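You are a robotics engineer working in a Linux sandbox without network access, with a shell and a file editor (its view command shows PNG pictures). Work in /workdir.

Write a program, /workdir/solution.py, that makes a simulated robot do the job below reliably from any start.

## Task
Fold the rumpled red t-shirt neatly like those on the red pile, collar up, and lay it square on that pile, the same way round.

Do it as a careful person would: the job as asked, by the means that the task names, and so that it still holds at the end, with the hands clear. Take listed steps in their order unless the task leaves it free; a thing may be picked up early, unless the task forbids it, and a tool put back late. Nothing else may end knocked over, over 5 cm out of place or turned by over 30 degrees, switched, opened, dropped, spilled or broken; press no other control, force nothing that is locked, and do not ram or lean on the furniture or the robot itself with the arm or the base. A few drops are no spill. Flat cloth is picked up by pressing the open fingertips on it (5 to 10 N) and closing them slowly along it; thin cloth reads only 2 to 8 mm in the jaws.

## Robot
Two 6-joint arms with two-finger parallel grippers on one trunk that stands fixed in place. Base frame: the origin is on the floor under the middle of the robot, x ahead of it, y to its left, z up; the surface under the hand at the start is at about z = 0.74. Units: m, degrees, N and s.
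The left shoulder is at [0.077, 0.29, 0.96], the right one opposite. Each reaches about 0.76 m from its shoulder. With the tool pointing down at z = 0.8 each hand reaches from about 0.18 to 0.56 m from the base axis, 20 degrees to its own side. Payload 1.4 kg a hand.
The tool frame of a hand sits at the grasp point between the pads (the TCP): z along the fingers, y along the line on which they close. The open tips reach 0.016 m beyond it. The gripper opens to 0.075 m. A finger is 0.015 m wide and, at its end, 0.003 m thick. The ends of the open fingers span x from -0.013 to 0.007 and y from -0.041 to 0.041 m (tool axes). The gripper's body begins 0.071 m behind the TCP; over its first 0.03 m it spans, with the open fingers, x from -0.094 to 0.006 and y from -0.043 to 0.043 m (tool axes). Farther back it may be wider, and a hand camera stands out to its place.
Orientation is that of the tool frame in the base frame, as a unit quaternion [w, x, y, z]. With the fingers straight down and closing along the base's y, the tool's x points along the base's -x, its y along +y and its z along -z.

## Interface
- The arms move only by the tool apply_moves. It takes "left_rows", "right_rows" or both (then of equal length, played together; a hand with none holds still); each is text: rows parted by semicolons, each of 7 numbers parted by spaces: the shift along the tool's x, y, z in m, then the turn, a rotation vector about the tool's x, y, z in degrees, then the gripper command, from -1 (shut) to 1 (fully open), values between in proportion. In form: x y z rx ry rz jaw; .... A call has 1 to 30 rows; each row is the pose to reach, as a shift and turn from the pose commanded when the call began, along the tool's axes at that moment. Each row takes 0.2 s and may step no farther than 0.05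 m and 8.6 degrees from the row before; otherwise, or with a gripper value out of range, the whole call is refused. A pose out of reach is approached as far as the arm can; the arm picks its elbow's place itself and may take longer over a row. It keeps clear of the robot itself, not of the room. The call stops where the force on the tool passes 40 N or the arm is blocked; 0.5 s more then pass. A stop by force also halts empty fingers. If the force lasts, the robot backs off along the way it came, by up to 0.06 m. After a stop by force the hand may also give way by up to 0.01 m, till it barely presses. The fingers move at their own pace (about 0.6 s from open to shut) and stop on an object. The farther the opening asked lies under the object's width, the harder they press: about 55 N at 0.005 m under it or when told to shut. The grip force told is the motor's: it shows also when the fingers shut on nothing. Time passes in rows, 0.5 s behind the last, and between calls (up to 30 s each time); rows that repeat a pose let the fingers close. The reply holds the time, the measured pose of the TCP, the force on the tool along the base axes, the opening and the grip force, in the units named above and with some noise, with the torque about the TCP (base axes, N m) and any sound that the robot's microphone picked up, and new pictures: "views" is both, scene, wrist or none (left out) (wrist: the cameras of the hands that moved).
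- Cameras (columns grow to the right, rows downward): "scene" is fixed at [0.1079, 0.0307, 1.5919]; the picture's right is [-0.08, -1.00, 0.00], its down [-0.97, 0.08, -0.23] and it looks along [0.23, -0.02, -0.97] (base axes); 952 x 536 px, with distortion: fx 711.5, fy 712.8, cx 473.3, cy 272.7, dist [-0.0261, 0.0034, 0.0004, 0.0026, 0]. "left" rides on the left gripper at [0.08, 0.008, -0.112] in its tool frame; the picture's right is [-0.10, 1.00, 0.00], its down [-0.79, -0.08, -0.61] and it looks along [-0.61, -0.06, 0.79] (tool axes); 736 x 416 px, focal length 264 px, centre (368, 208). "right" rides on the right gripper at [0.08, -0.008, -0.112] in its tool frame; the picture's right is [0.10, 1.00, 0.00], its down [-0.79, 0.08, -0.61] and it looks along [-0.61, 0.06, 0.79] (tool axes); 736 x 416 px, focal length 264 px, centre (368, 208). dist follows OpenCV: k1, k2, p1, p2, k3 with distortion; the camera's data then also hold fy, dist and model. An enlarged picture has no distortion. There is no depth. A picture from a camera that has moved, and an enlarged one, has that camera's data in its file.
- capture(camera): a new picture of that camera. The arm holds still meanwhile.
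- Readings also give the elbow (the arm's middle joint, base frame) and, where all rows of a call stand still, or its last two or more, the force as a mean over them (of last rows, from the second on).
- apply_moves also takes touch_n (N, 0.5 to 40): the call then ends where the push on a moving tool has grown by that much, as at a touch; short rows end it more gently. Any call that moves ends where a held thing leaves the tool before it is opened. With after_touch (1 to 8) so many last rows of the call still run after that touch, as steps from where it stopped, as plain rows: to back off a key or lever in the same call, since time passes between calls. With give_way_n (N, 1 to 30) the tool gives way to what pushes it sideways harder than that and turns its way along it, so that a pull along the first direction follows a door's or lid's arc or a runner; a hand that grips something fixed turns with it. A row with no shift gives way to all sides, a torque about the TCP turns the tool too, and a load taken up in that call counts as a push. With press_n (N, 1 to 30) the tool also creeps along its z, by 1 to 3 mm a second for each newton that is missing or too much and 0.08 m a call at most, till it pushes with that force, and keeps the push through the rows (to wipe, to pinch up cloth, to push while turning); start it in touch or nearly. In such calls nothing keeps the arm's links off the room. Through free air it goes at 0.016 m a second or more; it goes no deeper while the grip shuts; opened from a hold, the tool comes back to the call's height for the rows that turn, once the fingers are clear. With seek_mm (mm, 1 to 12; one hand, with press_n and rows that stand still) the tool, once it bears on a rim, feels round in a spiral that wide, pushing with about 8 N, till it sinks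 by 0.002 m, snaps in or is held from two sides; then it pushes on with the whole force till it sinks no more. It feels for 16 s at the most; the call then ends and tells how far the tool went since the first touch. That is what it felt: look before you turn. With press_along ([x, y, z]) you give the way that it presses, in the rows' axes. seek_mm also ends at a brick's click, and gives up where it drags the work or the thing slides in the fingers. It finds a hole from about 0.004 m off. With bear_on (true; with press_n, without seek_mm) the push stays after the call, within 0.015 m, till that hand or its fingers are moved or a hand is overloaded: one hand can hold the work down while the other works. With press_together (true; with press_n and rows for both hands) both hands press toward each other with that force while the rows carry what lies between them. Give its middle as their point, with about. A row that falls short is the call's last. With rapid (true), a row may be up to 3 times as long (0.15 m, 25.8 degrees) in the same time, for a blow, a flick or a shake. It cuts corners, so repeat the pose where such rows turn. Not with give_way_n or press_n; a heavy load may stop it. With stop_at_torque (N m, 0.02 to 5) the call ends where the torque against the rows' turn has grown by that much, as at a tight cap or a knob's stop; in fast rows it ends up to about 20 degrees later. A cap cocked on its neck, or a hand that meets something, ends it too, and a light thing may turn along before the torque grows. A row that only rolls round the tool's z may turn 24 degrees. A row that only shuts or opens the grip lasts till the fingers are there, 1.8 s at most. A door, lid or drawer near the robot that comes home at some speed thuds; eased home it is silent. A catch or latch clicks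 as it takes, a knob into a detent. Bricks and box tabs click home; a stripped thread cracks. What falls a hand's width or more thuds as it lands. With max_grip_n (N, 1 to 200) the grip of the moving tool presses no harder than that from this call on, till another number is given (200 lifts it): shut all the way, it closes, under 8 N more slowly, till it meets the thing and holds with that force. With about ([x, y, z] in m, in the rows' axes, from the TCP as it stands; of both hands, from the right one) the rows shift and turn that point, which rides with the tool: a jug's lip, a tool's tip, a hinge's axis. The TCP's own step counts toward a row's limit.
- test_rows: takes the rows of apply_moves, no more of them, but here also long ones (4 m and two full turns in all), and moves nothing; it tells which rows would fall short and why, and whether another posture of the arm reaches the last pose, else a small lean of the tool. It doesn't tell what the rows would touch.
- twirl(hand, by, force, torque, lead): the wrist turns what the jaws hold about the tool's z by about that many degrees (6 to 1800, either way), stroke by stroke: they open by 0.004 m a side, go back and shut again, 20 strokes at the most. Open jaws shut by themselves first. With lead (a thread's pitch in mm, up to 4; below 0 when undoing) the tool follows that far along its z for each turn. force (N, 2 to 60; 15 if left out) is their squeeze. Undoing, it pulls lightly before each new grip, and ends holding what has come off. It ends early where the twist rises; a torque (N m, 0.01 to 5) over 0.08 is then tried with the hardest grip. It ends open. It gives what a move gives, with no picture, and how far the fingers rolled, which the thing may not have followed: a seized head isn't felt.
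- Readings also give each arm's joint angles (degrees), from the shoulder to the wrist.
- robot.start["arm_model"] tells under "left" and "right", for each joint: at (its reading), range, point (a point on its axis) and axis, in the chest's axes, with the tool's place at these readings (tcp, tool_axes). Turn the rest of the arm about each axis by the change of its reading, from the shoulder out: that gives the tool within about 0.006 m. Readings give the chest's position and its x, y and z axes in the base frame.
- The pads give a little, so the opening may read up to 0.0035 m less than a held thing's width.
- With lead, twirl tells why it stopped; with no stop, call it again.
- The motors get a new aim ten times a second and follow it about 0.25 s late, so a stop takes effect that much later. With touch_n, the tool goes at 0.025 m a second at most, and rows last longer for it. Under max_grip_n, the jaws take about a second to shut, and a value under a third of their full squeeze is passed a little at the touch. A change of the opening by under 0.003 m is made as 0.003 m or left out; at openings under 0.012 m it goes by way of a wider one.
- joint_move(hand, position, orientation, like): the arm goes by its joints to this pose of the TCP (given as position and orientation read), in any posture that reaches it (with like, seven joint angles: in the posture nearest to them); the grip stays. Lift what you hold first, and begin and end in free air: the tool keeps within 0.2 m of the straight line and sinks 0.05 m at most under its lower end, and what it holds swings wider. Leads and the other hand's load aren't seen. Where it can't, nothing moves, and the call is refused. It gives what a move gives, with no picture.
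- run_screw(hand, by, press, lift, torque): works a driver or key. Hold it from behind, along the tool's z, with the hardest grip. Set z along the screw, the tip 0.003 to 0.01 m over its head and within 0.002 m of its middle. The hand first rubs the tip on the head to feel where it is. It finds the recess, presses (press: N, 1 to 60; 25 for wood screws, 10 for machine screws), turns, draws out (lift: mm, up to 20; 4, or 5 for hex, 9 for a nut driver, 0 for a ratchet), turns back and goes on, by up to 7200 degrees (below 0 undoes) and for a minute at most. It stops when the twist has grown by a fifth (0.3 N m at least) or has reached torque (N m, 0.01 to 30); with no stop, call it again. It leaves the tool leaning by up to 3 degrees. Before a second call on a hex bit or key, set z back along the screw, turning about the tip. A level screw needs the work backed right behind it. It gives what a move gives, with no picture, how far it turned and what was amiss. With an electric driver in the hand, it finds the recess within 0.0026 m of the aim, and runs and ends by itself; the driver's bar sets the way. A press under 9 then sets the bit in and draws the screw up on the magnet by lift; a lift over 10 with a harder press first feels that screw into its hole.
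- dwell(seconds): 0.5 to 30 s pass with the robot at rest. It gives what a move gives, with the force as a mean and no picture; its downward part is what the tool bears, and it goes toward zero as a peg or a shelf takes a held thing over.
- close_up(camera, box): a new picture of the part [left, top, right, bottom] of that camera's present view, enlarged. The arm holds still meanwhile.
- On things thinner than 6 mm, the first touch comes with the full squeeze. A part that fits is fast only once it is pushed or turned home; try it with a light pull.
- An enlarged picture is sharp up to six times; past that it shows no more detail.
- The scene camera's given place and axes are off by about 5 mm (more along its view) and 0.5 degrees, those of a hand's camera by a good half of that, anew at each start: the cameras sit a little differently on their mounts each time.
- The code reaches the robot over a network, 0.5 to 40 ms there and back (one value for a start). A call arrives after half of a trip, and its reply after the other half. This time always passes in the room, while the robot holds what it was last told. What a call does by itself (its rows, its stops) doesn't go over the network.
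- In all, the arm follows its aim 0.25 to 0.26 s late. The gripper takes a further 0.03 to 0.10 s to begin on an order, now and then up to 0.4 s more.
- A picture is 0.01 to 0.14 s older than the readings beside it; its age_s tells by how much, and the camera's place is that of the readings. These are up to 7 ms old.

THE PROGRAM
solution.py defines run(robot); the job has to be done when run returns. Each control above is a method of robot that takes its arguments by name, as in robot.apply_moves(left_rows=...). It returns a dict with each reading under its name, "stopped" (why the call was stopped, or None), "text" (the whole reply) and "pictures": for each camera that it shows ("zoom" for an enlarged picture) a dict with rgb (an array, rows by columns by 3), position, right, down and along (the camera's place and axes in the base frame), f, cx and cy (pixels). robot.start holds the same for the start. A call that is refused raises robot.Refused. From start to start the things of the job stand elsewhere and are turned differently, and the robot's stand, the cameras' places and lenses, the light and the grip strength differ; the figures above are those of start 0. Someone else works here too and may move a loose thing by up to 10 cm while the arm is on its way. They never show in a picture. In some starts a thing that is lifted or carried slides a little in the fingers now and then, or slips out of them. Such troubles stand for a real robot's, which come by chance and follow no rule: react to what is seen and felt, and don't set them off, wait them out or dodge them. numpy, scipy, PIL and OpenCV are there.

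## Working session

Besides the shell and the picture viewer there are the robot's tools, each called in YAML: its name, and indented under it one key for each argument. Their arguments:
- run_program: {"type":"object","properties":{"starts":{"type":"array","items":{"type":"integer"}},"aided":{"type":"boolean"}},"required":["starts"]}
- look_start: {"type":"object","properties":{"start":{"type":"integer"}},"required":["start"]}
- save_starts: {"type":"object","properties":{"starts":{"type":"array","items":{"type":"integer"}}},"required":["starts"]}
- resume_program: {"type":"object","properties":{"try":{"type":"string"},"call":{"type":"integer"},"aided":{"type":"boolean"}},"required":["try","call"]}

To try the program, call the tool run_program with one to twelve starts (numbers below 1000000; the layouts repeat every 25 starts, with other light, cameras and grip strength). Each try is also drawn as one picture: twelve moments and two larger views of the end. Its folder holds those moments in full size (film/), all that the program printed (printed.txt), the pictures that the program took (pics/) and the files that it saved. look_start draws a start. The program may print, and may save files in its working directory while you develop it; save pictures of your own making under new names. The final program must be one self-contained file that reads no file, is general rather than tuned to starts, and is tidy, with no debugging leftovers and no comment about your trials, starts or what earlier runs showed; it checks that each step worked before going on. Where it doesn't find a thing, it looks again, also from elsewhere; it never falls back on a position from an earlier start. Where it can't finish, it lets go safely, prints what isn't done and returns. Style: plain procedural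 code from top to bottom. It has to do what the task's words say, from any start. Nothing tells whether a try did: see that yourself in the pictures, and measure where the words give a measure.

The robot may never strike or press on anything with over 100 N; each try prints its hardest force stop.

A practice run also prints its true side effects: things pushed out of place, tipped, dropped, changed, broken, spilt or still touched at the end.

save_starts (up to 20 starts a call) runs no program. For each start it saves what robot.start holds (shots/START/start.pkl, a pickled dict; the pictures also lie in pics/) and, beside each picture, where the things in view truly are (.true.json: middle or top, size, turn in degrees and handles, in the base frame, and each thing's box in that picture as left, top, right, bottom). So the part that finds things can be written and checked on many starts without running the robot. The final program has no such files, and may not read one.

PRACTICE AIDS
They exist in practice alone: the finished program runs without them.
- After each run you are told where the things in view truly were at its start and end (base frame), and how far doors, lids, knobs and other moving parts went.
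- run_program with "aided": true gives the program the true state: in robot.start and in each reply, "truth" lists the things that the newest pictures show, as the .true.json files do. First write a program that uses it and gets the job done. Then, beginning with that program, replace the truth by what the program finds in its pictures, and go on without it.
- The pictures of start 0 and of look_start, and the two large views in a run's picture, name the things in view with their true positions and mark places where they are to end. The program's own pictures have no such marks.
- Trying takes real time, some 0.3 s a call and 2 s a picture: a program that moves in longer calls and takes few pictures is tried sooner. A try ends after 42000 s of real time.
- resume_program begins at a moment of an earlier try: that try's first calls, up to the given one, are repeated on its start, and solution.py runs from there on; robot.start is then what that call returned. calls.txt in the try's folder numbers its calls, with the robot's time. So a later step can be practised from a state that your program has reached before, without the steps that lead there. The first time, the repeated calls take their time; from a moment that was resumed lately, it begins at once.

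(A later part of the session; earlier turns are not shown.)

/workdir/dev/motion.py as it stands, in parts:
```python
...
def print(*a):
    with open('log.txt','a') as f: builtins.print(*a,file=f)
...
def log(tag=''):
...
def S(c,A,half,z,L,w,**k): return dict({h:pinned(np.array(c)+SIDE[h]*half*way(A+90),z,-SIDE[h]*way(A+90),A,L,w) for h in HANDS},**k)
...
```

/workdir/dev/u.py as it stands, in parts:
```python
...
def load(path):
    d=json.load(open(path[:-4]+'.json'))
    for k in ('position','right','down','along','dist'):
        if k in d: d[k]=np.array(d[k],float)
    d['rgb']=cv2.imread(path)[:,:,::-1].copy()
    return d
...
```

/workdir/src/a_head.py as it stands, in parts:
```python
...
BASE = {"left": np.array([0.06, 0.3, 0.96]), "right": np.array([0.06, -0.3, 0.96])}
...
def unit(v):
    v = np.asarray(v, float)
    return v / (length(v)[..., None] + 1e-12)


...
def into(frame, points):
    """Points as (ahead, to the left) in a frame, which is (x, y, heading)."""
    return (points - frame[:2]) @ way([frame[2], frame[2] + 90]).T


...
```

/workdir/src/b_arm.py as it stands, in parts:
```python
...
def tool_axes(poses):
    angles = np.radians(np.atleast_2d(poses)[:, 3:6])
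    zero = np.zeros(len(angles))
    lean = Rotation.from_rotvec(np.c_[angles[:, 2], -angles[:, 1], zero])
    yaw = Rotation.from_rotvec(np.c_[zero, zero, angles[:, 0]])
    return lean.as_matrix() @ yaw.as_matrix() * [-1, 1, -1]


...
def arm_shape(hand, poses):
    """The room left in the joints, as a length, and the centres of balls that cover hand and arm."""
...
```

View /workdir/pics/a.png

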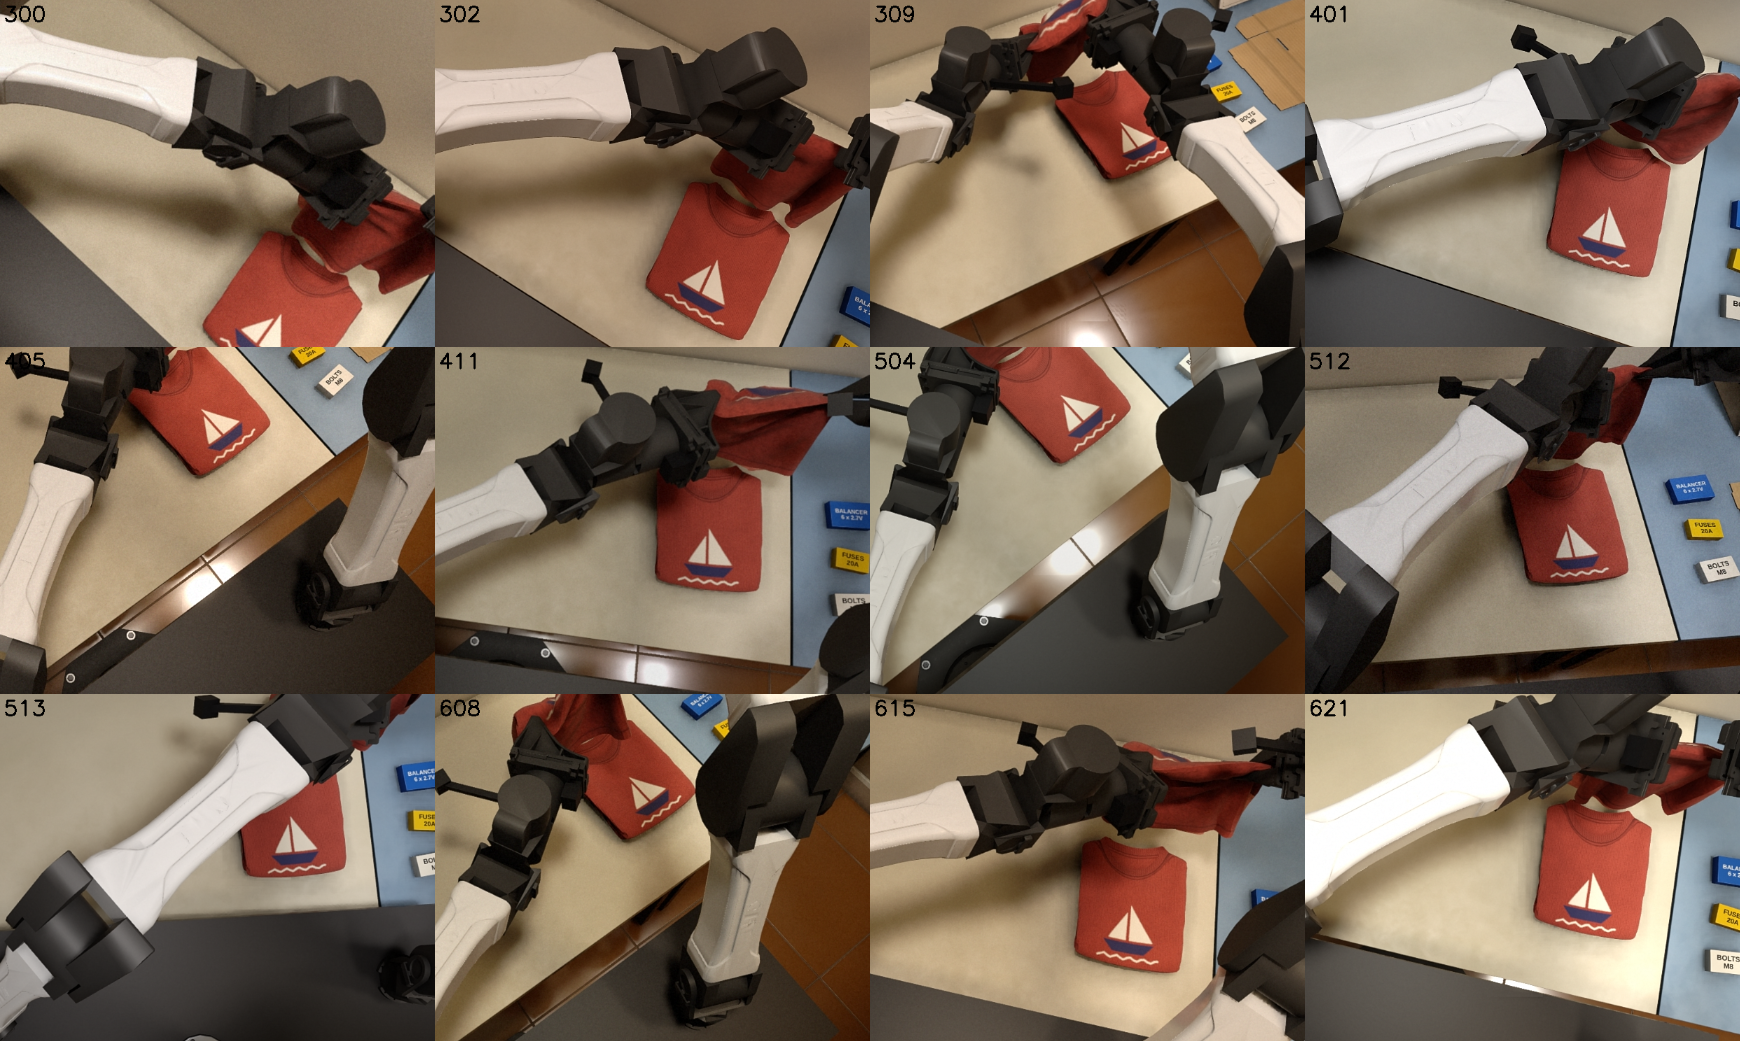

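```bash
cd /workdir && for n in 302 405 504; do grep -A9 ONTO runs/043_start$n/log.txt | tail -7| sed 's/array//g; s/  */ /g' | cut -c1-230; done; for n in 302 621; do grep -A16 SIDES runs/043_start$n/log.txt | sed 's/array//g; s/  */ /g' | cut -c1-230; done; grep -h -E "flat\?|SIDES" runs/043*/log.txt | grep -B1 SIDES | grep -v '^--' | sed 's/array//g; s/  */ /g'| cut -c1-150
```

```text
[5084|116.8] register left offset [ 0.013 -0.006 0.001] [1.1 0.3 0. ] fit 0.64
[5085|116.8] register right offset [ 0.012 -0.001 0.001] [-2.5 0.8 1.6] fit 0.93
[5090|118.9] |l [0.407 0.073 0.788] [-73. 11. -38.] e=[-1. 1. -2.] F=[3.7, -2.4, -1.9] w=0.06 |r [ 0.441 -0.036 0.791] [106. -5. 19.] e=[1. 0. 1.] F=[-3.6, -2.5, 0.2] w=0.0597 
[5124|120.2] |l [0.412 0.064 0.751] [-74. 12. -40.] e=[ 5. -8. 9.] F=[-4.8, 2.9, 11.8] w=0.06 |r [ 0.442 -0.036 0.747] [106. -6. 19.] e=[1. 0. 5.] F=[2.0, 0.5, 7.8] w=0.0594 
[5153|120.9] |r [ 0.441 -0.036 0.746] [106. -6. 19.] e=[1. 0. 6.] F=[-1.9, -2.0, 9.4] w=0.0594 
[5249|122.4] |l [0.415 0.064 0.752] [-75. 13. -41.] e=[ 8. -10. 9.] F=[1.4, -0.4, 4.7] w=0.0061 |r [ 0.444 -0.034 0.746] [107. -5. 20.] e=[3. 4. 5.] F=[-5.9, -1.9, 8.0] w=0.0052 
[5348|124.0] |l [0.41 0.07 0.754] [-74. 12. -39.] e=[ 3. -2. 2.] F=[-0.3, -0.2, -0.8] w=0.0055 |r [ 0.441 -0.035 0.751] [107. -6. 19.] e=[ 1. 1. -1.] F=[2.3, 1.2, -1.8] w=0.0046 
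[5225|124.9] register left offset [ 0.003 -0.01 0.002] [ 2.5 -0.7 1.1] fit 0.84
[5226|124.9] register right offset [-0.003 -0. -0.002] [-0.3 -1.8 1.9] fit 0.83
[5230|126.3] |l [0.444 0.025 0.79 ] [-69. 11. -28.] e=[-0. 1. -0.] F=[0.9, -0.5, -0.4] w=0.0604 |r [ 0.489 -0.093 0.791] [-69. -5. 14.] e=[ 1. -0. 1.] F=[-2.2, -1.2, 0.7] w=0.0598 
[5266|127.7] |l [0.447 0.021 0.751] [-69. 11. -29.] e=[ 3. -4. 9.] F=[-4.2, 4.0, 16.3] w=0.0602 |r [ 0.489 -0.093 0.744] [-69. -5. 14.] e=[1. 0. 2.] F=[3.4, -0.4, 2.9] w=0.0598 
[5303|128.4] |r [ 0.488 -0.093 0.744] [-69. -5. 14.] e=[0. 1. 6.] F=[-0.4, -1.3, 6.5] w=0.0598 
[5345|129.1] |r [ 0.488 -0.092 0.744] [-69. -6. 15.] e=[0. 1. 8.] F=[0.0, -1.6, 8.3] w=0.0596 
[5434|130.8] |l [0.451 0.017 0.753] [-69. 12. -31.] e=[ 8. -9. 10.] F=[-3.7, 3.0, 9.6] w=0.0064 |r [ 0.487 -0.088 0.742] [-69. -6. 15.] e=[0. 4. 5.] F=[-2.6, -1.7, 4.4] w=0.0056 
[5047|115.7] register left offset [ 0.004 -0.002 0.001] [0.7 1.1 0.8] fit 0.84
[5048|115.7] register right offset [ 0.003 0.007 -0.001] [-1.3 0.7 -1.6] fit 0.98
[5052|117.4] |l [ 0.428 -0.013 0.789] [-58. 18. -29.] e=[ 0. 1. -1.] F=[2.8, -2.0, -0.5] w=0.0747 |r [ 0.495 -0.113 0.79 ] [-58. -8. 12.] e=[ 2. -1. 0.] F=[-4.7, -1.1, 0.6] w=0.0749 
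[5088|118.7] |l [ 0.435 -0.02 0.752] [-58. 20. -31.] e=[ 7. -6. 10.] F=[-4.7, 2.8, 10.8] w=0.0745 |r [ 0.494 -0.11 0.746] [-58. -8. 13.] e=[1. 2. 4.] F=[5.3, 0.8, 3.4] w=0.0749 
[5123|119.4] |r [ 0.494 -0.109 0.745] [-58. -8. 14.] e=[0. 2. 6.] F=[3.0, -0.8, 7.3] w=0.0749 
[5154|120.2] |r [ 0.494 -0.109 0.745] [-58. -8. 14.] e=[0. 3. 7.] F=[-0.7, -1.5, 8.2] w=0.0749 
[5223|121.3] |l [ 0.436 -0.023 0.753] [-58. 21. -33.] e=[ 10. -10. 10.] F=[4.3, -3.1, 2.5] w=0.0275 |r [ 0.495 -0.103 0.744] [-58. -7. 15.] e=[2. 7. 6.] F=[6.8, 1.1, 3.0] w=0.0274 
[4202|82.8] SIDES [0.446 0.108 1.9 ] {'left': ([0.61 , 0.042]), 'right': ([0.228, 0.02 ])} 0.17322796755836445
[4202|82.8] plan [ 0.419 0.031 -86.591] -> [ 0.45 -0.04 -75. ] side -1 cost 0.3
[4202|82.8] stance {'left': ([ 2., 40., 1.]), 'right': ([ 2., -10., -0.])} [(5, 1), (10, 4), (43, 39), (81, 75)]
[4217|86.9] |l [0.621 0.041 0.802] [ 3. 40. 0.] e=[ 0. -2. 2.] F=[4.0, -2.9, 1.3] w=0.0307 |r [0.24 0.021 0.801] [ 2. -0. 0.] e=[0. 1. 1.] F=[-0.4, -0.4, 2.5] w=0.0313 
[4218|86.9] register left offset [ 0.019 -0.004 0.007] [ 2.2 1.4 -1. ] fit 0.96
[4219|86.9] register right offset [0.004 0.003 0.001] [-4.3 -0.3 1.6] fit 0.98
[4222|87.9] |l [0.623 0.037 0.791] [ 2. 40. 1.] e=[ 1. -1. 1.] F=[4.3, -2.0, -0.8] w=0.0307 |r [0.234 0.023 0.791] [ 2. -10. -0.] e=[1. 0. 1.] F=[-4.0, -4.0, 1.1] w=0.0313 
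[4285|89.8] |l [0.629 0.035 0.75 ] [ 2. 41. 1.] e=[ 6. -3. 8.] F=[-6.0, 3.0, 5.9] w=0.0299 |r [0.233 0.023 0.745] [ 2. -10. -0.] e=[-1. 1. 3.] F=[-2.5, -2.4, 3.3] w=0.0302 
[4325|90.5] |r [0.232 0.024 0.744] [ 2. -10. -0.] e=[-1. 1. 4.] F=[1.5, 1.2, 6.7] w=0.0302 
[4397|91.6] |l [0.63 0.035 0.751] [ 3. 43. 1.] e=[10. -3. 8.] F=[5.9, -2.7, 2.7] w=0.0032 |r [0.229 0.024 0.745] [ 2. -11. 0.] e=[-3. 2. 4.] F=[2.4, 2.1, 5.1] w=0.0029 
[4434|92.3] |l [0.623 0.04 0.767] [ 2. 40. 2.] e=[-0. 2. -3.] F=[-3.7, 1.9, -1.9] w=0.0032 |r [0.232 0.024 0.769] [ 2. -10. -0.] e=[-1. 1. -1.] F=[-1.2, 0.8, -2.6] w=0.0026 
[4475|93.5] |r [0.232 0.023 0.766] [ 2. -10. -0.] e=[-1. 0. -0.] F=[0.4, 0.1, -2.5] w=0.0296 
[4524|94.8] |r [0.233 0.023 0.745] [ 2. -10. -0.] e=[-1. 1. 3.] F=[0.1, -0.9, 4.3] w=0.0296 
[4559|95.5] |r [0.232 0.024 0.744] [ 2. -10. -0.] e=[-1. 1. 4.] F=[-1.8, -2.3, 7.6] w=0.0296 
[4614|96.6] |r [0.23 0.025 0.745] [ 2. -11. 0.] e=[-2. 3. 4.] F=[0.6, 0.5, 2.3] w=0.0035 
[4652|97.3] |r [0.232 0.024 0.77 ] [ 2. -10. -0.] e=[-1. 1. -0.] F=[0.0, 0.9, -2.9] w=0.0035 
[4780|99.9] |l [0.652 0.004 1.081] [ 48. 59. -21.] e=[-4. -2. -4.] F=[9.5, -6.1, 3.7] w=0.0032 |r [ 0.275 -0.097 1.086] [11. 21. 19.] e=[5. 0. 1.] F=[-0.4, -0.8, -5.5] w=0.0035 
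[4799|96.3] SIDES [ 0.453 0.102 -2.285] {'left': ([0.608, 0.029]), 'right': ([0.228, 0.03 ])} 0.14978811848145196
[4799|96.3] plan [ 0.418 0.029 -90.2 ] -> [ 0.465 -0.04 -75. ] side -1 cost 0.2
[4799|96.3] stance {'left': ([-17., 29., -9.]), 'right': ([ -2., -15., 1.])} [(4, 1), (9, 4), (40, 37), (49, 44)]
[4814|100.5] |l [0.6 0.035 0.799] [-17. 30. -10.] e=[ 1. 1. -1.] F=[11.2, -5.8, 0.1] w=0.0313 |r [0.221 0.037 0.8 ] [-3. -0. 0.] e=[ 2. 2. -0.] F=[-1.1, -0.8, 2.7] w=0.0313 
[4815|100.5] register left offset [-0.015 0.007 -0.003] [ 0.6 -1.7 -0.9] fit 1.0
[4816|100.5] register right offset [-0.006 0. 0.002] [0.7 0.8 1.1] fit 0.84
[4820|101.6] |l [0.591 0.038 0.788] [-17. 29. -9.] e=[ 2. 1. -2.] F=[3.8, -1.4, -0.5] w=0.0313 |r [0.226 0.03 0.79 ] [ -3. -15. 1.] e=[ 2. 0. -0.] F=[-1.7, -3.2, 1.9] w=0.0313 
[4861|103.4] |l [0.59 0.038 0.744] [-17. 29. -9.] e=[1. 1. 2.] F=[-3.1, 1.1, 1.7] w=0.0313 |r [0.223 0.03 0.746] [ -3. -15. 1.] e=[-1. 0. 4.] F=[-0.5, -2.5, 8.0] w=0.0283 
[4886|104.2] |l [0.59 0.038 0.741] [-17. 29. -9.] e=[1. 1. 2.] F=[0.7, -0.2, -0.3] w=0.0313 
[4932|105.5] |l [0.59 0.038 0.737] [-17. 29. -9.] e=[1. 1. 1.] F=[3.3, -1.9, -0.6] w=0.0293 
[4953|106.2] |l [0.592 0.037 0.736] [-17. 29. -9.] e=[2. 0. 3.] F=[-6.6, 3.6, 3.8] w=0.0293 
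[4974|107.0] |l [0.593 0.037 0.735] [-17. 29. -9.] e=[ 4. -0. 5.] F=[-4.4, 2.3, 4.3] w=0.0293 
[5045|108.6] |l [0.594 0.035 0.736] [-17. 30. -10.] e=[ 7. -2. 4.] F=[-0.5, 0.4, 0.8] w=0.002 |r [0.219 0.03 0.747] [ -3. -16. 0.] e=[-3. -0. 4.] F=[-2.6, -4.9, 5.0] w=0.0025 
[5077|109.4] |l [0.589 0.038 0.769] [-18. 29. -9.] e=[ 0. 1. -1.] F=[-0.1, 0.6, -3.9] w=0.002 |r [0.224 0.031 0.77 ] [ -3. -15. 1.] e=[-0. 1. -0.] F=[4.3, 4.6, -3.2] w=0.0025 
[5115|110.5] |l [0.59 0.038 0.765] [-17. 29. -9.] e=[ 1. 1. -1.] F=[-0.3, -0.1, -2.4] w=0.03 |r [0.223 0.031 0.766] [ -2. -15. 1.] e=[-1. 1. 0.] F=[2.3, 2.2, -1.8] w=0.0295 
[5144|111.9] |l [0.59 0.038 0.743] [-17. 29. -9.] e=[1. 1. 1.] F=[-5.7, 3.9, 2.3] w=0.03 |r [0.223 0.031 0.747] [ -3. -15. 1.] e=[-1. 1. 5.] F=[-1.2, -3.1, 6.6] w=0.0295 
[5167|112.6] |l [0.59 0.038 0.742] [-18. 29. -9.] e=[1. 1. 2.] F=[2.2, -1.1, -0.1] w=0.03 
[4085|88.6] flat? [0.152 0.011] [0.316 0.322 0.322 0.32 ] [0.404 0.414] True
[4085|88.6] SIDES [0.432 0.068 1.441] {'left': ([0.588, 0.004]), 'right': ([ 0.214, -0.019])} 1.5486174177045173
[4202|82.8] flat? [0.155 0.007] [0.31 0.316 0.318 0.316] [0.41 0.412] True
[4202|82.8] SIDES [0.446 0.108 1.9 ] {'left': ([0.61 , 0.042]), 'right': ([0.228, 0.02 ])} 0.17322796755836445
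[4200|89.3] flat? [0.16 0.007] [0.319 0.323 0.327 0.327] [0.414 0.427] True
[4200|89.3] SIDES [ 0.449 0.25 -23.938] {'left': ([0.212, 0.267]), 'right': ([0.569, 0.119])} 7.7442642175601355
[4813|93.9] flat? [0.154 0.007] [0.31 0.313 0.313 0.315] [0.413 0.411] True
[4813|93.9] SIDES [ 0.45 0.098 -2.924] {'left': ([0.608, 0.019]), 'right': ([0.224, 0.029])} 0.20213774298737766
[4694|93.8] flat? [0.156 0.005] [0.319 0.325 0.325 0.325] [0.42 0.423] True
[4694|93.8] SIDES [ 0.487 -0.067 4.489] {'left': ([0.644, 0.029]), 'right': ([ 0.254, -0.004])} 0.6637717026940166
[4845|105.5] flat? [0.156 0.005] [0.313 0.312 0.314 0.317] [0.414 0.41 ] True
[4845|105.5] SIDES [ 0.475 -0.002 12.92 ] {'left': ([0.612, 0.115]), 'right': ([0.244, 0.028])} 0.13040910522363533
[5276|129.2] flat? [0.154 0.012] [0.311 0.311 0.31 0.31 ] [0.412 0.418] True
[5276|129.2] SIDES [ 0.478 0.002 13.67 ] {'left': ([0.61 , 0.127]), 'right': ([0.244, 0.029])} 0.1313684588354481
[4167|81.5] flat? [0.156 0.003] [0.307 0.317 0.321 0.321] [0.415 0.412] True
[4167|81.5] SIDES [ 0.487 -0.055 8.078] {'left': ([0.636, 0.048]), 'right': ([ 0.258, -0.006])} 0.21717723533605654
[4646|105.9] flat? [0.153 0.009] [0.304 0.317 0.319 0.32 ] [0.406 0.413] True
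[4646|105.9] SIDES [0.445 0.156 9.151] {'left': ([0.613, 0.113]), 'right': ([0.242, 0.041])} 0.09981653454783283
[4970|111.0] flat? [0.158 0.004] [0.317 0.319 0.32 0.322] [0.418 0.425] True
[4970|111.0] SIDES [0.456 0.124 4.739] {'left': ([0.624, 0.064]), 'right': ([0.236, 0.025])} 0.08580694237810346
[4501|89.7] flat? [0.153 0.009] [0.3 0.312 0.319 0.32 ] [0.411 0.413] True
[4501|89.7] SIDES [ 0.496 -0.062 15.031] {'left': ([0.626, 0.063]), 'right': ([ 0.263, -0.041])} 0.1380527848297301
[4414|87.5] flat? [0.157 0.002] [0.299 0.318 0.322 0.322] [0.418 0.412] True
[4414|87.5] SIDES [ 0.451 -0.001 11.347] {'left': ([0.598, 0.11 ]), 'right': ([0.221, 0.035])} 0.12664005987576663
[4799|96.3] flat? [0.154 0.011] [0.302 0.306 0.314 0.318] [0.408 0.414] True
[4799|96.3] SIDES [ 0.453 0.102 -2.285] {'left': ([0.608, 0.029]), 'right': ([0.228, 0.03 ])} 0.14978811848145196
```

```bash
cd /workdir && cat > dev/touch.py <<'E'
import sys,glob,re,numpy as np
def rows(x):
    return {h:(np.array(p.split(),float),np.array(o.split(),float),np.array(e.split(),float),np.array(eval(F)),float(w)) for h,p,o,e,F,w in re.findall(r'\|([lr]) \[(.*?)\] \[(.*?)\] e=\[(.*?)\] F=(\[.*?\]) w=(\S+)',x)}
if __name__=='__main__':
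  for run in sorted(glob.glob(f'/workdir/runs/{sys.argv[1]}')):
    out={'l':[],'r':[]}; last={}
    for x in open(run+'/log.txt'):
        m=re.search(r'\] ([A-Z]{3,})',x)
        if m:
            for h in out: out[h].append('|'+m.group(1)[:2])
        m=re.search(r'register (.)\w+ offset \[(.*?)\]',x)
        if m: out[m.group(1)].append('(%d)'%(1000*float(m.group(2).split()[2])))
        for h,r in rows(x).items():
            if h in last and last[h][4]>0.02 and r[4]<last[h][4]-0.012 and r[0][2]<0.78: out[h].append('%d'%round((last[h][0][2]-.74)*1000))
            last[h]=r
    print(run[-3:],'L',' '.join(out['l']),'\n    R',' '.join(out['r']))
E
python3 dev/touch.py '043*'
```

```text
300 L |OP (0) 5 |CU (0) 4 |HE (0) 0 |SI (6) 10 |ON (1) 13 13 
    R |OP (2) 5 |CU (2) 9 |HE (0) 6 |SI (0) 7 |ON (0) 9 9 9
302 L |OP (0) 1 |CU (-1) 1 |HE (0) 0 |SI (7) 10 |ON (1) 11 10 
    R |OP (2) 5 |CU (5) 14 |HE (0) 2 |SI (1) 4 4 |ON (1) 6 6
309 L |OP (0) 1 |CU (0) 1 |HE (1) 1 |SI (-2) 7 7 6 |ON (0) 9 9 9 
    R |OP (1) 8 |CU (1) 6 |HE (0) 5 |SI (1) 7 6 6 |ON (1) 7 6 6
401 L |OP (0) 1 |CU (0) 0 |HE (0) 0 |SI (3) 7 |ON (2) 5 4 3 
    R |OP (2) 4 |CU (3) 14 |HE (1) 1 2 1 |SI (1) 4 4 |ON (3) 5 5
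405 L |OP (2) 9 |CU (2) 3 |HE (1) 6 |SI (7) 15 |ON (2) 11 11 
    R |OP (0) 0 |CU (-2) -5 |HE (0) 1 0 1 |SI (0) 5 |ON (-2) 4 3
411 L |OP |OP (0) 3 |CU (0) 0 |HE (-1) -1 -1 -1 |SI (0) 2 |SI (-2) 1 |ON (0) 0 0 
    R |OP (2) |OP (1) 4 |CU (3) 11 |HE (0) 0 |SI (1) 11 10 9 |SI (2) 5 |ON (2) 10 6
504 L |OP (0) 5 |CU (1) 3 |HE (-1) 4 |SI (5) 12 |ON (1) 12 13 
    R |OP (0) 2 |CU (1) 9 |HE (0) -1 |SI (4) 4 4 |ON (-1) 5 4
512 L |OP |OP (1) 0 |CU (1) 2 2 |HE (0) 2 1 |SI (4) 5 |ON (1) 10 
    R |OP (1) |OP (1) 8 |CU (1) 6 |HE (0) 1 |SI (0) 6 6 |ON (0) 5
513 L |OP (0) 0 |CU (2) -1 |HE (1) -1 |SI (5) 11 |ON (0) 8 
    R |OP (2) 8 |CU (-2) 0 |HE (0) 1 1 1 |SI (0) 5 5 5 |ON (-3) 3
608 L |OP |OP (0) 2 |CU (-1) 2 |HE (0) 2 |SI (1) 1 |ON (0) 4 3 
    R |OP (0) |OP (0) 2 |CU (-1) 4 |HE (-1) 0 |SI (1) 3 |ON (1) 2 2
615 L |OP (0) 2 |CU (-1) 1 |HE (-1) 0 0 |SI (-1) 0 0 |ON (0) 2 3 
    R |OP (1) 2 |CU (1) 7 |HE (0) 0 |SI (-1) 4 |ON (2) 5 5 5
621 L |OP (0) 0 |CU (-1) 0 |HE (-1) 0 |SI (-3) -5 -4 |ON (-2) 0 0 
    R |OP (1) 6 |CU (1) 4 |HE (0) 0 1 1 |SI (2) 6 7 |ON (0) 4 5
```

```bash
cd /workdir && cat > dev/cal.py <<'E'
import sys,glob,re,pickle; sys.path.insert(0,'/workdir/dev'); sys.path.insert(0,'/workdir')
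import numpy as np, solution as S
from touch import rows
def jac(hand,pose):
    axes=S.tool_axes(pose)[0]; tip=pose[:3]; b=S.arm_shape(hand,pose)[1][0]; wrist,knuckle,elbow=b[4],b[6],b[9]; shoulder=2*b[10]-elbow
    motor=S.unit(b[5]-b[4]); up=np.array([0,0,1.]); across=S.unit(np.cross(up,wrist-S.BASE[hand]))
    A=np.array([up,across,across,across,motor,axes[:,2]]); P=np.array([S.BASE[hand],shoulder,elbow,knuckle,wrist,wrist])
    com=tip+axes@[-0.03,0,-0.12]
    g=(np.cross(com-P,[0,0,-1])*A).sum(1)
    return np.c_[np.cross(A,tip-P),A].T,g
def data(run):
    D=[];last={};N={'l':'left','r':'right'}
    for x in open(run+'/log.txt'):
        m=re.search(r'register (.)\w+ offset \[(.*?)\] \[(.*?)\] fit (\S+)',x)
        if m and float(m.group(4))>0.6:
            h=m.group(1); D.append((N[h],'reg',np.r_[last[h][0],last[h][1],0],np.r_[-np.array(m.group(2).split(),float),np.radians(np.array(m.group(3).split(),float))]))
        for h,r in rows(x).items():
            if h in last and last[h][4]>0.02 and r[4]<last[h][4]-0.012 and r[0][2]<0.78 and [d for d in D if d[0]==N[h]][-1][1]=='reg': D.append((N[h],'touch',np.r_[last[h][0],last[h][1],last[h][4]],0.742-last[h][0][2]))
            last[h]=r
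    return D
if __name__=='__main__':
  np.set_printoptions(precision=1)
  for run in sorted(glob.glob('/workdir/runs/043*'))[:12]:
    D=data(run)
    for hand in S.HANDS:
        R=[d for d in D if d[0]==hand and d[1]=='reg']
        J=np.vstack([jac(hand,d[2])[0][3:] for d in R]); y=np.concatenate([d[3][3:] for d in R])
        q=np.linalg.solve(J.T@J+np.diag([1,1,1,.05,.05,.05]),J.T@y)
        print(run[-3:],hand[0],'q',np.degrees(q),'rms',np.degrees(np.sqrt((y**2).mean())).round(1),np.degrees((y-J@q).std()).round(1),'wrist:',*[np.degrees(np.linalg.solve(jac(hand,d[2])[0][3:,3:],d[3][3:])) for d in R])
E
python3 dev/cal.py
```

```text
300 l q [ 0.4  0.   0.   1.   0.  -1.4] rms 1.5 0.9 wrist: [ 0.3 -0.2 -1.4] [ 1.3 -0.3 -2.6] [ 1.1 -0.6 -1.8] [ 1.4 -0.5  0.1] [ 0.6  2.  -3.2]
300 r q [ 0.4  0.   0.   1.  -1.2 -3.7] rms 3.0 1.5 wrist: [ 0.3  0.4 -3. ] [ 1.1 -1.8 -4.6] [ 2.3 -2.9 -4.6] [ 2.6 -3.6 -4.8] [-0.9  2.  -3.4]
302 l q [0.3 0.1 0.1 1.  0.4 0.9] rms 1.0 0.6 wrist: [1.1 0.4 0.5] [ 1.6 -0.7  0.4] [0.1 1.1 0.6] [1.8 0.4 1.6] [ 0.8  0.8 -0. ]
302 r q [ 0.4  0.1  0.1  1.9 -1.4 -1.3] rms 2.0 1.0 wrist: [ 0.5  0.9 -1.7] [ 3.6 -0.6 -2.3] [ 1.3 -2.8 -1.7] [ 3.4 -2.7 -1.6] [ 2.2 -1.6 -1.8]
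309 l q [-0.1 -0.1 -0.1 -1.2  1.2 -2.5] rms 2.0 1.0 wrist: [-0.6 -0.1 -2.3] [-1.4  1.4 -2.8] [-0.5  2.4 -2.2] [-3.   3.1 -2.8] [-1.1 -0.8 -2. ]
309 r q [ 0.1  0.   0.   0.3  0.4 -0.9] rms 0.9 0.5 wrist: [ 1.   1.4 -0.1] [ 0.4  0.2 -0.9] [-0.5  0.1 -1.8] [ 0.1 -0.2 -1.3] [ 0.6  0.8 -1.1]
401 l q [0.2 0.  0.  0.6 0.5 0.1] rms 0.7 0.6 wrist: [ 0.4  0.5 -0.2] [ 0.8 -0.5 -0.1] [ 0.1  0.4 -0.2] [0.9 0.6 1. ] [ 0.9  1.7 -0.8]
401 r q [-0.1  0.1  0.1  2.8 -1.3 -3.1] rms 3.0 1.3 wrist: [ 1.3 -1.  -1.8] [ 1.4 -1.9 -4.9] [ 3.6 -2.4 -2.7] [ 6.1 -1.9 -2.2] [ 3.   0.4 -3.8]
405 l q [-0.5  0.1  0.1  1.8  1.  -0.4] rms 1.5 0.8 wrist: [1.9 0.8 0.8] [ 3.5  1.  -0.1] [1.9 0.6 0.3] [ 1.7 -0.3  0.2] [ 1.1  2.5 -0.8]
405 r q [-0.1 -0.  -0.  -0.9 -0.4 -2.1] rms 1.4 0.4 wrist: [-0.5 -0.1 -2. ] [-1.5 -0.8 -1.4] [-0.5 -0.  -2.6] [-1.7 -0.7 -1.9]Traceback (most recent call last):
  File "/workdir/dev/cal.py", line 24, in <module>
    D=data(run)
  File "/workdir/dev/cal.py", line 18, in data
    if h in last and last[h][4]>0.02 and r[4]<last[h][4]-0.012 and r[0][2]<0.78 and [d for d in D if d[0]==N[h]][-1][1]=='reg': D.append((N[h],'touch',np.r_[last[h][0],last[h][1],last[h][4]],0.742-last[h][0][2]))
                                                                                    ~~~~~~~~~~~~~~~~~~~~~~~~~~~~^^^^
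IndexError: list index out of range
```

```bash
cd /workdir && cat > dev/land.py <<'E'
import sys,glob,re,pickle,json; sys.path.insert(0,'/workdir/dev'); sys.path.insert(0,'/workdir')
import numpy as np, solution as S
from touch import rows
P={(0.333,-0.297):(0,6,10,16),(0.383,-0.247):(1,2,21),(0.483,-0.497):(3,),(0.433,-0.447):(4,7,23),(0.433,-0.397):(5,17,18,20,24),(0.433,-0.497):(8,),(0.433,-0.347):(11,),(0.433,-0.197):(12,),(0.333,-0.197):(13,),(0.383,-0.347):(15,),(0.658,0.026):(9,14,19),(0.587,0.026):(22,)}
def pile(n): return [np.r_[k,46 if k[1]>0 else 1] for k,v in P.items() if n%25 in v][0]
if __name__=='__main__':
  for run in sorted(glob.glob(f'/workdir/runs/{sys.argv[1]}')):
    n=int(run.split('start')[-1]); T=pile(n); mm=lambda p:(S.into(T,np.array(p)[:2])*1000).round().astype(int)
    for x in open(run+'/log.txt'):
        m=re.search(r'pile felt \[(.*?)\] \[(.*?)\]',x)
        if m: felt=np.array(m.group(2).split(),float)
        r=rows(x)
        if len(r)==2 and r['l'][4]<0.02 and r['r'][4]<0.02: end=r
    d=pickle.load(open(sorted(glob.glob(run+'/k*final.pkl'))[-1],'rb'))['state']
    print(n,'scene',mm(d['pile']),round(d['pile'][2]-T[2],1),'tab',round(d['table'][2]-T[2],1),'off',(d['offset']*1000).round(),'felt',mm(felt),'L',mm(end['l'][0]),end['l'][1],'R',mm(end['r'][0]),end['r'][1])
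E
python3 dev/land.py '043*' | sed 's/  */ /g'
```

```text
300 scene [-11 9] -0.9 tab -0.9 off [7. 1.] felt [-11 7] L [-93 57] [-92. 2. -42.] R [-99 -52] [77. 11. 20.]
302 scene [-11 7] 1.9 tab -0.6 off [12. -4.] felt [-5 9] L [-95 59] [-96. 21. -40.] R [-94 -54] [97. 20. 20.]
309 scene [-1 4] 0.9 tab -1.1 off [ 1. -9.] felt [-6 -1] L [-98 70] [93. 80. -9.] R [-95 -68] [134. 29. 21.]
401 scene [ 2 -4] 1.6 tab -0.8 off [ 1. 14.] felt [ 1 10] L [-87 71] [-98. 21. -40.] R [-85 -68] [-88. 20. 10.]
405 scene [ 1 -8] 1.1 tab -1.2 off [-0. -5.] felt [-5 15] L [-101 69] [-99. 31. -43.] R [-101 -42] [-86. 20. 12.]
411 scene [-6 1] 0.7 tab -1.3 off [1. 6.] felt [-2 -2] L [-93 65] [-97. 20. -40.] R [-94 -73] [-86. 20. 10.]
504 scene [-7 3] 1.4 tab -0.8 off [4. 2.] felt [-4 -8] L [-91 52] [-117. 22. -72.] R [-93 -66] [-88. 20. 10.]
512 scene [-10 12] 1.0 tab -0.6 off [ 9. -3.] felt [-4 7] L [-98 70] [-93. 21. -30.] R [-99 -55] [-88. 20. 20.]
513 scene [ 2 14] 0.9 tab -1.1 off [ -1. -13.] felt [ 1 -9] L [-90 30] [-86. 12. -42.] R [-97 -52] [-88. 0. 21.]
608 scene [ 8 13] 0.6 tab -0.6 off [-14. -3.] felt [-6 -4] L [-105 100] [-112. 20. -70.] R [-108 -5] [-83. 19. 21.]
615 scene [-3 3] 0.0 tab -1.5 off [-5. 3.] felt [-2 1] L [-91 61] [-98. 21. -40.] R [-96 -63] [-86. 19. 20.]
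621 scene [0 0] -0.0 tab -1.1 off [-12. 6.] felt [-6 2] L [-100 73] [-97. 20. -40.] R [-100 -61] [94. 20. 20.]
```

```bash
cd /workdir && f(){ sed 's/array//g; s/  */ /g; s/0\./\./g; s/\[ /[/g' | cut -c1-250; }; grep -A26 -m1 SIDES runs/043_start411/log.txt | f; echo; grep -A40 -m1 SIDES runs/043_start513/log.txt | tail -28| f; for n in 411 512 608; do grep -E "OPEN|register" runs/043_start$n/log.txt | head -4 | f; done
```

```text
[4845|105.5] SIDES [.475 -.002 12.92 ] {'left': ([.612, .115]), 'right': ([.244, .028])} .13040910522363533
[4845|105.5] plan [.428 .071 -76.812] -> [.45 .06 -75. ] side 1 cost .1
[4845|105.5] stance {'left': ([13., 29., 7.]), 'right': ([13., -1., -2.])} [(3, 1), (7, 3), (16, 12), (18, 13)]
[4858|109.5] |l [.617 .119 .803] [15. 3. -.] e=[-1. -1. 3.] F=[-.5, -.2, 3.0] w=.0314 |r [.252 .039 .812] [13. . .] e=[2. 5. 12.] F=[-.3, .7, 1.9] w=.031 
[4859|109.5] register left offset [.006 .007 -. ] [-1.4 -1.2 1.4] fit 1.0
[4860|109.5] register right offset [-.001 .009 .001] [-.1 .5 1.4] fit .7
[4864|11.6] |l [.613 .12 .793] [13. 29. 7.] e=[-1. -. 3.] F=[-9.5, 4.4, .2] w=.0314 |r [.248 .041 .799] [13. -9. -2.] e=[3. 3. 9.] F=[-4.8, -5.7, .8] w=.031 
[4884|111.9] |l [.614 .121 .744] [13. 29. 7.] e=[. -. 2.] F=[-.4, .7, 2.2] w=.0314 |r [.248 .042 .751] [13. -9. -2.] e=[3. 4. 9.] F=[.2, -.3, .8] w=.031 
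[4929|113.2] |l [.616 .121 .743] [13. 3. 7.] e=[2. -. 3.] F=[6.1, -1.5, 1.8] w=.0304 
[4952|113.9] |l [.616 .121 .742] [13. 3. 7.] e=[3. . 4.] F=[-2.4, 1.0, 5.4] w=.0304 
[4991|115.0] |l [.616 .121 .742] [13. 3. 7.] e=[4. 1. 3.] F=[-4.3, 1.8, -.4] w=.0033 |r [.245 .041 .75 ] [13. -1. -2.] e=[3. 4. 7.] F=[1.6, 1.6, -1.2] w=.0 
[5021|115.9] |l [.614 .123 .768] [13. 29. 7.] e=[. 2. -2.] F=[-9.9, 3.4, -1.5] w=.0033 |r [.248 .041 .779] [13. -1. -2.] e=[4. 3. 9.] F=[.2, .0, -1.3] w=.0 
[5057|117.5] |r [.256 .041 .774] [13. -1. -2.] e=[5. 4. 8.] F=[-.7, -.1, -.8] w=.03 
[5083|118.9] |r [.255 .041 .75 ] [13. -9. -2.] e=[4. 5. 8.] F=[-.6, .2, 3.0] w=.03 
[5111|12.0] |r [.252 .04 .75 ] [13. -1. -2.] e=[3. 4. 7.] F=[1.4, 1.9, -1.3] w=.0 
[5126|12.8] |r [.255 .041 .776] [13. -1. -2.] e=[4. 4. 6.] F=[.0, .5, -2.6] w=.0 
[5151|121.9] |r [.261 .04 .772] [13. -1. -2.] e=[3. 5. 6.] F=[3.8, 4.6, -2.1] w=.03 
[5183|123.2] |r [.262 .04 .749] [13. -1. -2.] e=[4. 5. 7.] F=[-2.9, -3.3, 1.6] w=.03 
[5213|124.3] |r [.26 .04 .749] [13. -1. -2.] e=[4. 5. 6.] F=[-.5, -.5, -1.9] w=.0 
[5234|125.1] |r [.263 .041 .777] [13. -1. -2.] e=[5. 6. 7.] F=[-.6, .1, -2.5] w=.0 
[5274|129.2] |l [.2 .561 .961] [13. . .] e=[-. 1. 1.] F=[2.5, 3.5, 1.9] w=.0343 |r [.144 -.577 .965] [-4. -. -.] e=[4. 3. 5.] F=[-.5, 1.2, -1.8] w=.034 
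[5274|129.2] !! resync right [.004 .003 .005 .042 -.008 -.229 -.001]
[5276|129.2] strip? [.48 -.003 11.069] [.477 .008 14.979] widths [.314 .312 .311 .31 .31 .31 .31 .316 .338 .389 .387 .336] ends [-.239 .184] neck [.153 .025] [1947, 1275]
[5276|129.2] flat? [.154 .012] [.311 .311 .31 .31 ] [.412 .418] True
[5276|129.2] SIDES [.478 .002 13.67 ] {'left': ([.61 , .127]), 'right': ([.244, .029])} .1313684588354481
[5276|129.2] plan [.427 .078 -74.955] -> [.45 .06 -75. ] side 1 cost .1
[5277|129.2] stance {'left': ([14., 29., 7.]), 'right': ([14., -1., -2.])} [(3, 1), (7, 3), (9, 5), (11, 6)]

[5232|123.8] |r [.247 .023 .745] [5. -15. -1.] e=[-. 6. 5.] F=[-1.3, -1.8, 7.5] w=.0299 ['stops so far: 1']
[5280|125.0] |r [.243 .019 .745] [5. -16. -1.] e=[-2. 3. 4.] F=[-3.6, -4.9, 5.3] w=.0002 ['stops so far: 1']
[5306|125.8] |r [.247 .023 .769] [5. -15. -1.] e=[-1. 5. -1.] F=[1.1, .3, -2.7] w=.0 ['stops so far: 1']
[5306|125.8] !! arms .002
[5344|126.9] |r [.252 .027 .765] [5. -15. -1.] e=[-1. 7. -1.] F=[-.2, .4, -1.5] w=.0301 ['stops so far: 1']
[5344|126.9] !! arms .003
[5387|128.2] |r [.254 .027 .745] [5. -15. -1.] e=[. 6. 3.] F=[-3.4, -3.0, 4.9] w=.0301 ['stops so far: 1']
[5414|129.0] |r [.253 .027 .745] [5. -15. -1.] e=[-. 7. 5.] F=[.0, .7, 6.3] w=.0299 ['stops so far: 1']
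[5449|13.1] |r [.249 .025 .745] [5. -16. -1.] e=[-2. 5. 4.] F=[4.0, 2.3, 2.0] w=.0023 ['stops so far: 1']
[5449|13.1] !! arms .001
[5473|13.9] |r [.252 .026 .772] [5. -15. -1.] e=[-1. 6. 2.] F=[4.2, 6.1, -2.4] w=.0023 ['stops so far: 1']
[5551|133.3] |l [.659 .098 1.081] [42. 59. -11.] e=[-. 2. -4.] F=[-.1, -.7, -.6] w=.0031 |r [.312 -.047 1.084] [2. 21. 2.] e=[3. 2. -1.] F=[-.7, .0, -4.0] w=.0023 ['stops so far: 1']
[5575|134.0] |l [.666 .098 1.085] [42. 59. -11.] e=[-3. -2. -.] F=[-9.9, 1.6, -4.6] w=.0031 |r [.306 -.049 1.086] [2. 21. 2.] e=[6. 3. 1.] F=[3.7, 3.0, 1.1] w=.0023 ['stops so far: 1']
[5706|138.2] |l [.616 .178 .834] [27. 26. -6.] e=[. . .] F=[-1.8, 1.7, .9] w=.0031 |r [.278 .032 .819] [22. 1. 1.] e=[. . .] F=[-2.3, -1.9, -.4] w=.0023 ['stops so far: 2, the hardest at 40 N', 'stopped in row 18 (left hand): the force on the tool pa
[5751|142.4] |l [.202 .563 .955] [27. 2. -.] e=[2. 3. -5.] F=[1.3, 1.1, .6] w=.034 |r [.141 -.585 .954] [-4. -. -.] e=[1. -5. -6.] F=[-2.5, 5.2, -2.7] w=.0344 ['stops so far: 2, the hardest at 40 N']
[5751|142.4] !! resync left [.002 .003 -.005 .112 1.583 -.208 -.001]
[5751|142.4] !! resync right [.001 -.005 -.006 -.073 -.352 -.217 -.001]
[5760|145.5] |l [.618 .198 1.045] [-71. 5. 29.] e=[-. -3. -6.] F=[-5.2, 2.9, -1.6] w=.0 ['stops so far: 2, the hardest at 40 N']
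[5760|145.5] filled in left [.632 .193] [-.002 .012 -.002] [1.5 -1. -.6] .8
[5760|145.5] strip? [.467 .155 27.353] [.459 .172 24.046] widths [.125 .154 .172 .17 .164 .156 .154 .158 .175 .16 .145 .142] ends [-.246 .183] neck [.156 .007] [835, 248]
[5768|148.4] |r [.176 -.1 1.013] [23. -1. 2.] e=[2. 8. 11.] F=[3.2, 3.9, 2.0] w=.0 ['stops so far: 2, the hardest at 40 N']
[5774|15.4] |r [.296 -.188 .833] [2. -. .] e=[-6. 8. 6.] F=[.6, .2, 1.6] w=.0 ['stops so far: 2, the hardest at 40 N']
[5776|15.4] pile felt [.338 -.195] [.334 -.206] .001196 False
[5776|15.4] ONTO PILE [.425 .138 27.353] .15403825866099516 [.331 -.194 1.938] [.115 .11 .027 -.058 -.093 . . -. -. -. ]
[5776|15.4] stance {'left': ([-63., 16., -31.]), 'right': ([-67., -8., 18.])} [(37, 11), (36, 10), (3, 1), (2, 1)]
[5783|153.0] |l [.377 .219 .794] [-63. . .] e=[-. -4. -6.] F=[-.9, .3, 2.7] w=.0751 |r [.472 .036 .808] [-66. . 1.] e=[-6. 8. 8.] F=[-2.2, -.6, 1.9] w=.0751 ['stops so far: 2, the hardest at 40 N']
[5784|153.0] register left offset [.003 -.012 . ] [-. .7 .9] fit .84
[5785|153.0] register right offset [-.006 -.014 -.003] [2.1 -2. -.8] fit .83
[19|2.8] OPEN HEAP 137.25407698736032 [.303 -.042]
[35|6.5] register right offset [.001 .009 .002] [.3 .7 1.1] fit .52
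[54|9.7] OPEN HEAP 136.96887625798303 [.303 -.042]
[74|13.1] register right offset [.001 .008 .001] [.3 .7 1. ] fit .46
[22|2.8] OPEN HEAP 125.28983610222176 [.319 .137]
[45|7.2] register right offset [.003 .003 .001] [1.6 .8 1.4] fit .43
[73|11.1] OPEN HEAP 125.34715524241543 [.319 .137]
[95|15.0] register right offset [.004 .001 .001] [.4 .5 1.2] fit .26
[25|3.2] OPEN HEAP 136.85645258156978 [.331 -.204]
[42|6.3] register right offset [-.01 -.009 -. ] [1. .2 -1.4] fit .39
[62|9.1] OPEN HEAP 136.390413791541 [.331 -.205]
[79|12.0] register right offset [-.01 -.009 . ] [1.2 .3 -1.6] fit .35
```

```bash
cd /workdir && cat > dev/f <<'E'
#!/bin/bash
sed -E 's/array//g; s/ +/ /g; s/([^0-9])0\./\1./g; s/\[ /[/g; s/ \]/]/g; s/([0-9])\.([] ,])/\1\2/g; s/, / /g' | cut -c1-${1:-250}
E
chmod +x dev/f; grep -B9 -m1 SIDES runs/043_start411/log.txt | dev/f; echo; grep -A10 -m1 SIDES runs/043_start513/log.txt | dev/f 450; grep -m1 "stopped in row 18" runs/043_start513/log.txt | cut -c200-; grep -c resync runs/043*/log.txt | tr '\n' ' '; ls runs/043_start513/film
```

```text
[4235|89.1] |l [.305 .098 .768] [13 . -1] e=[-1 . -2] F=[-2.4 .2 -.7] w=.0023 
[4441|93.7] |l [.686 .163 1.176] [11 80 9] e=[-2 -2 -4] F=[-2.8 .3 -.5] w=.0023 |r [.723 -.119 1.179] [-56 79 21] e=[-3 2 -1] F=[-2.2 .6 -1.2] w=.003 
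[4472|94.5] |l [.686 .17 1.175] [10 80 8] e=[-1 -6 -5] F=[6.9 -4.9 4.4] w=.0023 |r [.724 -.124 1.179] [-56 79 22] e=[-3 6 -1] F=[-13.0 -.2 -4.7] w=.003 
[4752|101.2] |l [.287 .114 .775] [8 -5 -1] e=[1 -3 -2] F=[2.5 -3.7 -1.3] w=.0023 |r [.324 -.174 .777] [8 . 1] e=[-1 4 -.] F=[2.7 2.4 -1.2] w=.003 
[4790|101.9] |l [.259 .11 .754] [8 -9 -1] e=[2 -3 .] F=[1.6 -1.7 -.1] w=.0023 |r [.297 -.179 .754] [7 . 1] e=[2 2 -.] F=[4.5 2.4 -2.9] w=.003 
[4843|105.5] |l [.197 .56 .964] [8 -. .] e=[-3 . 4] F=[-1.7 -2.9 -.9] w=.0343 |r [.134 -.584 .954] [-4 -. -.] e=[-6 -4 -6] F=[-.9 2.8 -1.1] w=.034 
[4843|105.5] !! resync right [-.006 -.004 -.006 -.188 -.233 -.106 -.001]
[4845|105.5] strip? [.475 -.006 11.002] [.474 . 13.261] widths [.313 .314 .314 .314 .314 .318 .317 .322 .343 .394 .393 .357] ends [-.237 .183] neck [.155 .014] [1856 1190]
[4845|105.5] flat? [.156 .005] [.313 .312 .314 .317] [.414 .41] True
[4845|105.5] SIDES [.475 -.002 12.92] {'left': ([.612 .115]) 'right': ([.244 .028])} .13040910522363533

[4970|111.0] SIDES [.456 .124 4.739] {'left': ([.624 .064]) 'right': ([.236 .025])} .08580694237810346
[4970|111.0] plan [.43 .044 -84.266] -> [.48 .04 -67.5] side -1 cost 1.1
[4971|111.0] stance {'left': ([5 35 3]) 'right': ([5 -15 -1])} [(4 1) (10 4) (54 51) (80 73)]
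[4984|115.0] |l [.622 .052 .8] [8 29 -10] e=[. -2 .] F=[10.4 -4.3 -1.6] w=.0304 |r [.235 .018 .8] [5 -. .] e=[2 3 .] F=[-.6 .4 2.8] w=.0313 ['stops so far: 1']
[4986|115.0] register left offset [.002 -.012 .005] [1.4 .1 -1.6] fit .94
[4988|115.0] register right offset [.003 -.011 -.] [3.6 .1 .1] fit .95
[4991|116.1] |l [.626 .049 .791] [5 35 3] e=[4 -3 1] F=[-10.9 6.0 .8] w=.0304 |r [.244 .015 .79] [5 -15 -1] e=[2 2 .] F=[-4.7 -5.0 1.0] w=.0313 ['stops so far: 1']
[5041|118.0] |l [.629 .047 .751] [5 36 2] e=[8 -5 9] F=[6.9 -3.5 4.9] w=.0304 |r [.242 .018 .745] [5 -15 -1] e=[1 4 3] F=[-3.3 -4.1 5.0] w=.0293 ['stops so far: 1']
[5066|118.7] |r [.242 .018 .745] [5 -15 -1] e=[1 5 5] F=[1.8 .7 6.7] w=.0293 ['stops so far: 1']
[5108|119.9] |l [.629 .048 .752] [5 37 2] e=[10 -4 9] F=[5.3 -3.0 2.7] w=.0032 |r [.238 .016 .745] [5 -16 -1] e=[-1 2 4] F=[4.3 1.3 3.5] w=.0 ['stops so far: 1']
[5130|120.6] |l [.624 .052 .771] [5 35 3] e=[3 1 1] F=[-4.4 2.2 -2.9] w=.0032 |r [.242 .019 .77] [5 -15 -1] e=[1 5 .] F=[-2.9 -3.4 -.2] w=.0 ['stops so far: 1']
leant on something, up to 23 N', 'stops so far: 1', 'stopped in row 18 (left hand): the arm was blocked (forearm on something outside); the commanded pose is now the measured one']
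runs/043_start300/log.txt:0 runs/043_start302/log.txt:0 runs/043_start309/log.txt:0 runs/043_start401/log.txt:0 runs/043_start405/log.txt:0 runs/043_start411/log.txt:3 runs/043_start504/log.txt:0 runs/043_start512/log.txt:0 runs/043_start513/log.txt:5 runs/043_start608/log.txt:0 runs/043_start615/log.txt:0 runs/043_start621/log.txt:0 00_0s.png
01_10s.png
02_20s.png
03_38s.png
04_59s.png
05_74s.png
06_85s.png
07_104s.png
08_122s.png
09_142s.png
10_159s.png
11_176s.png
```

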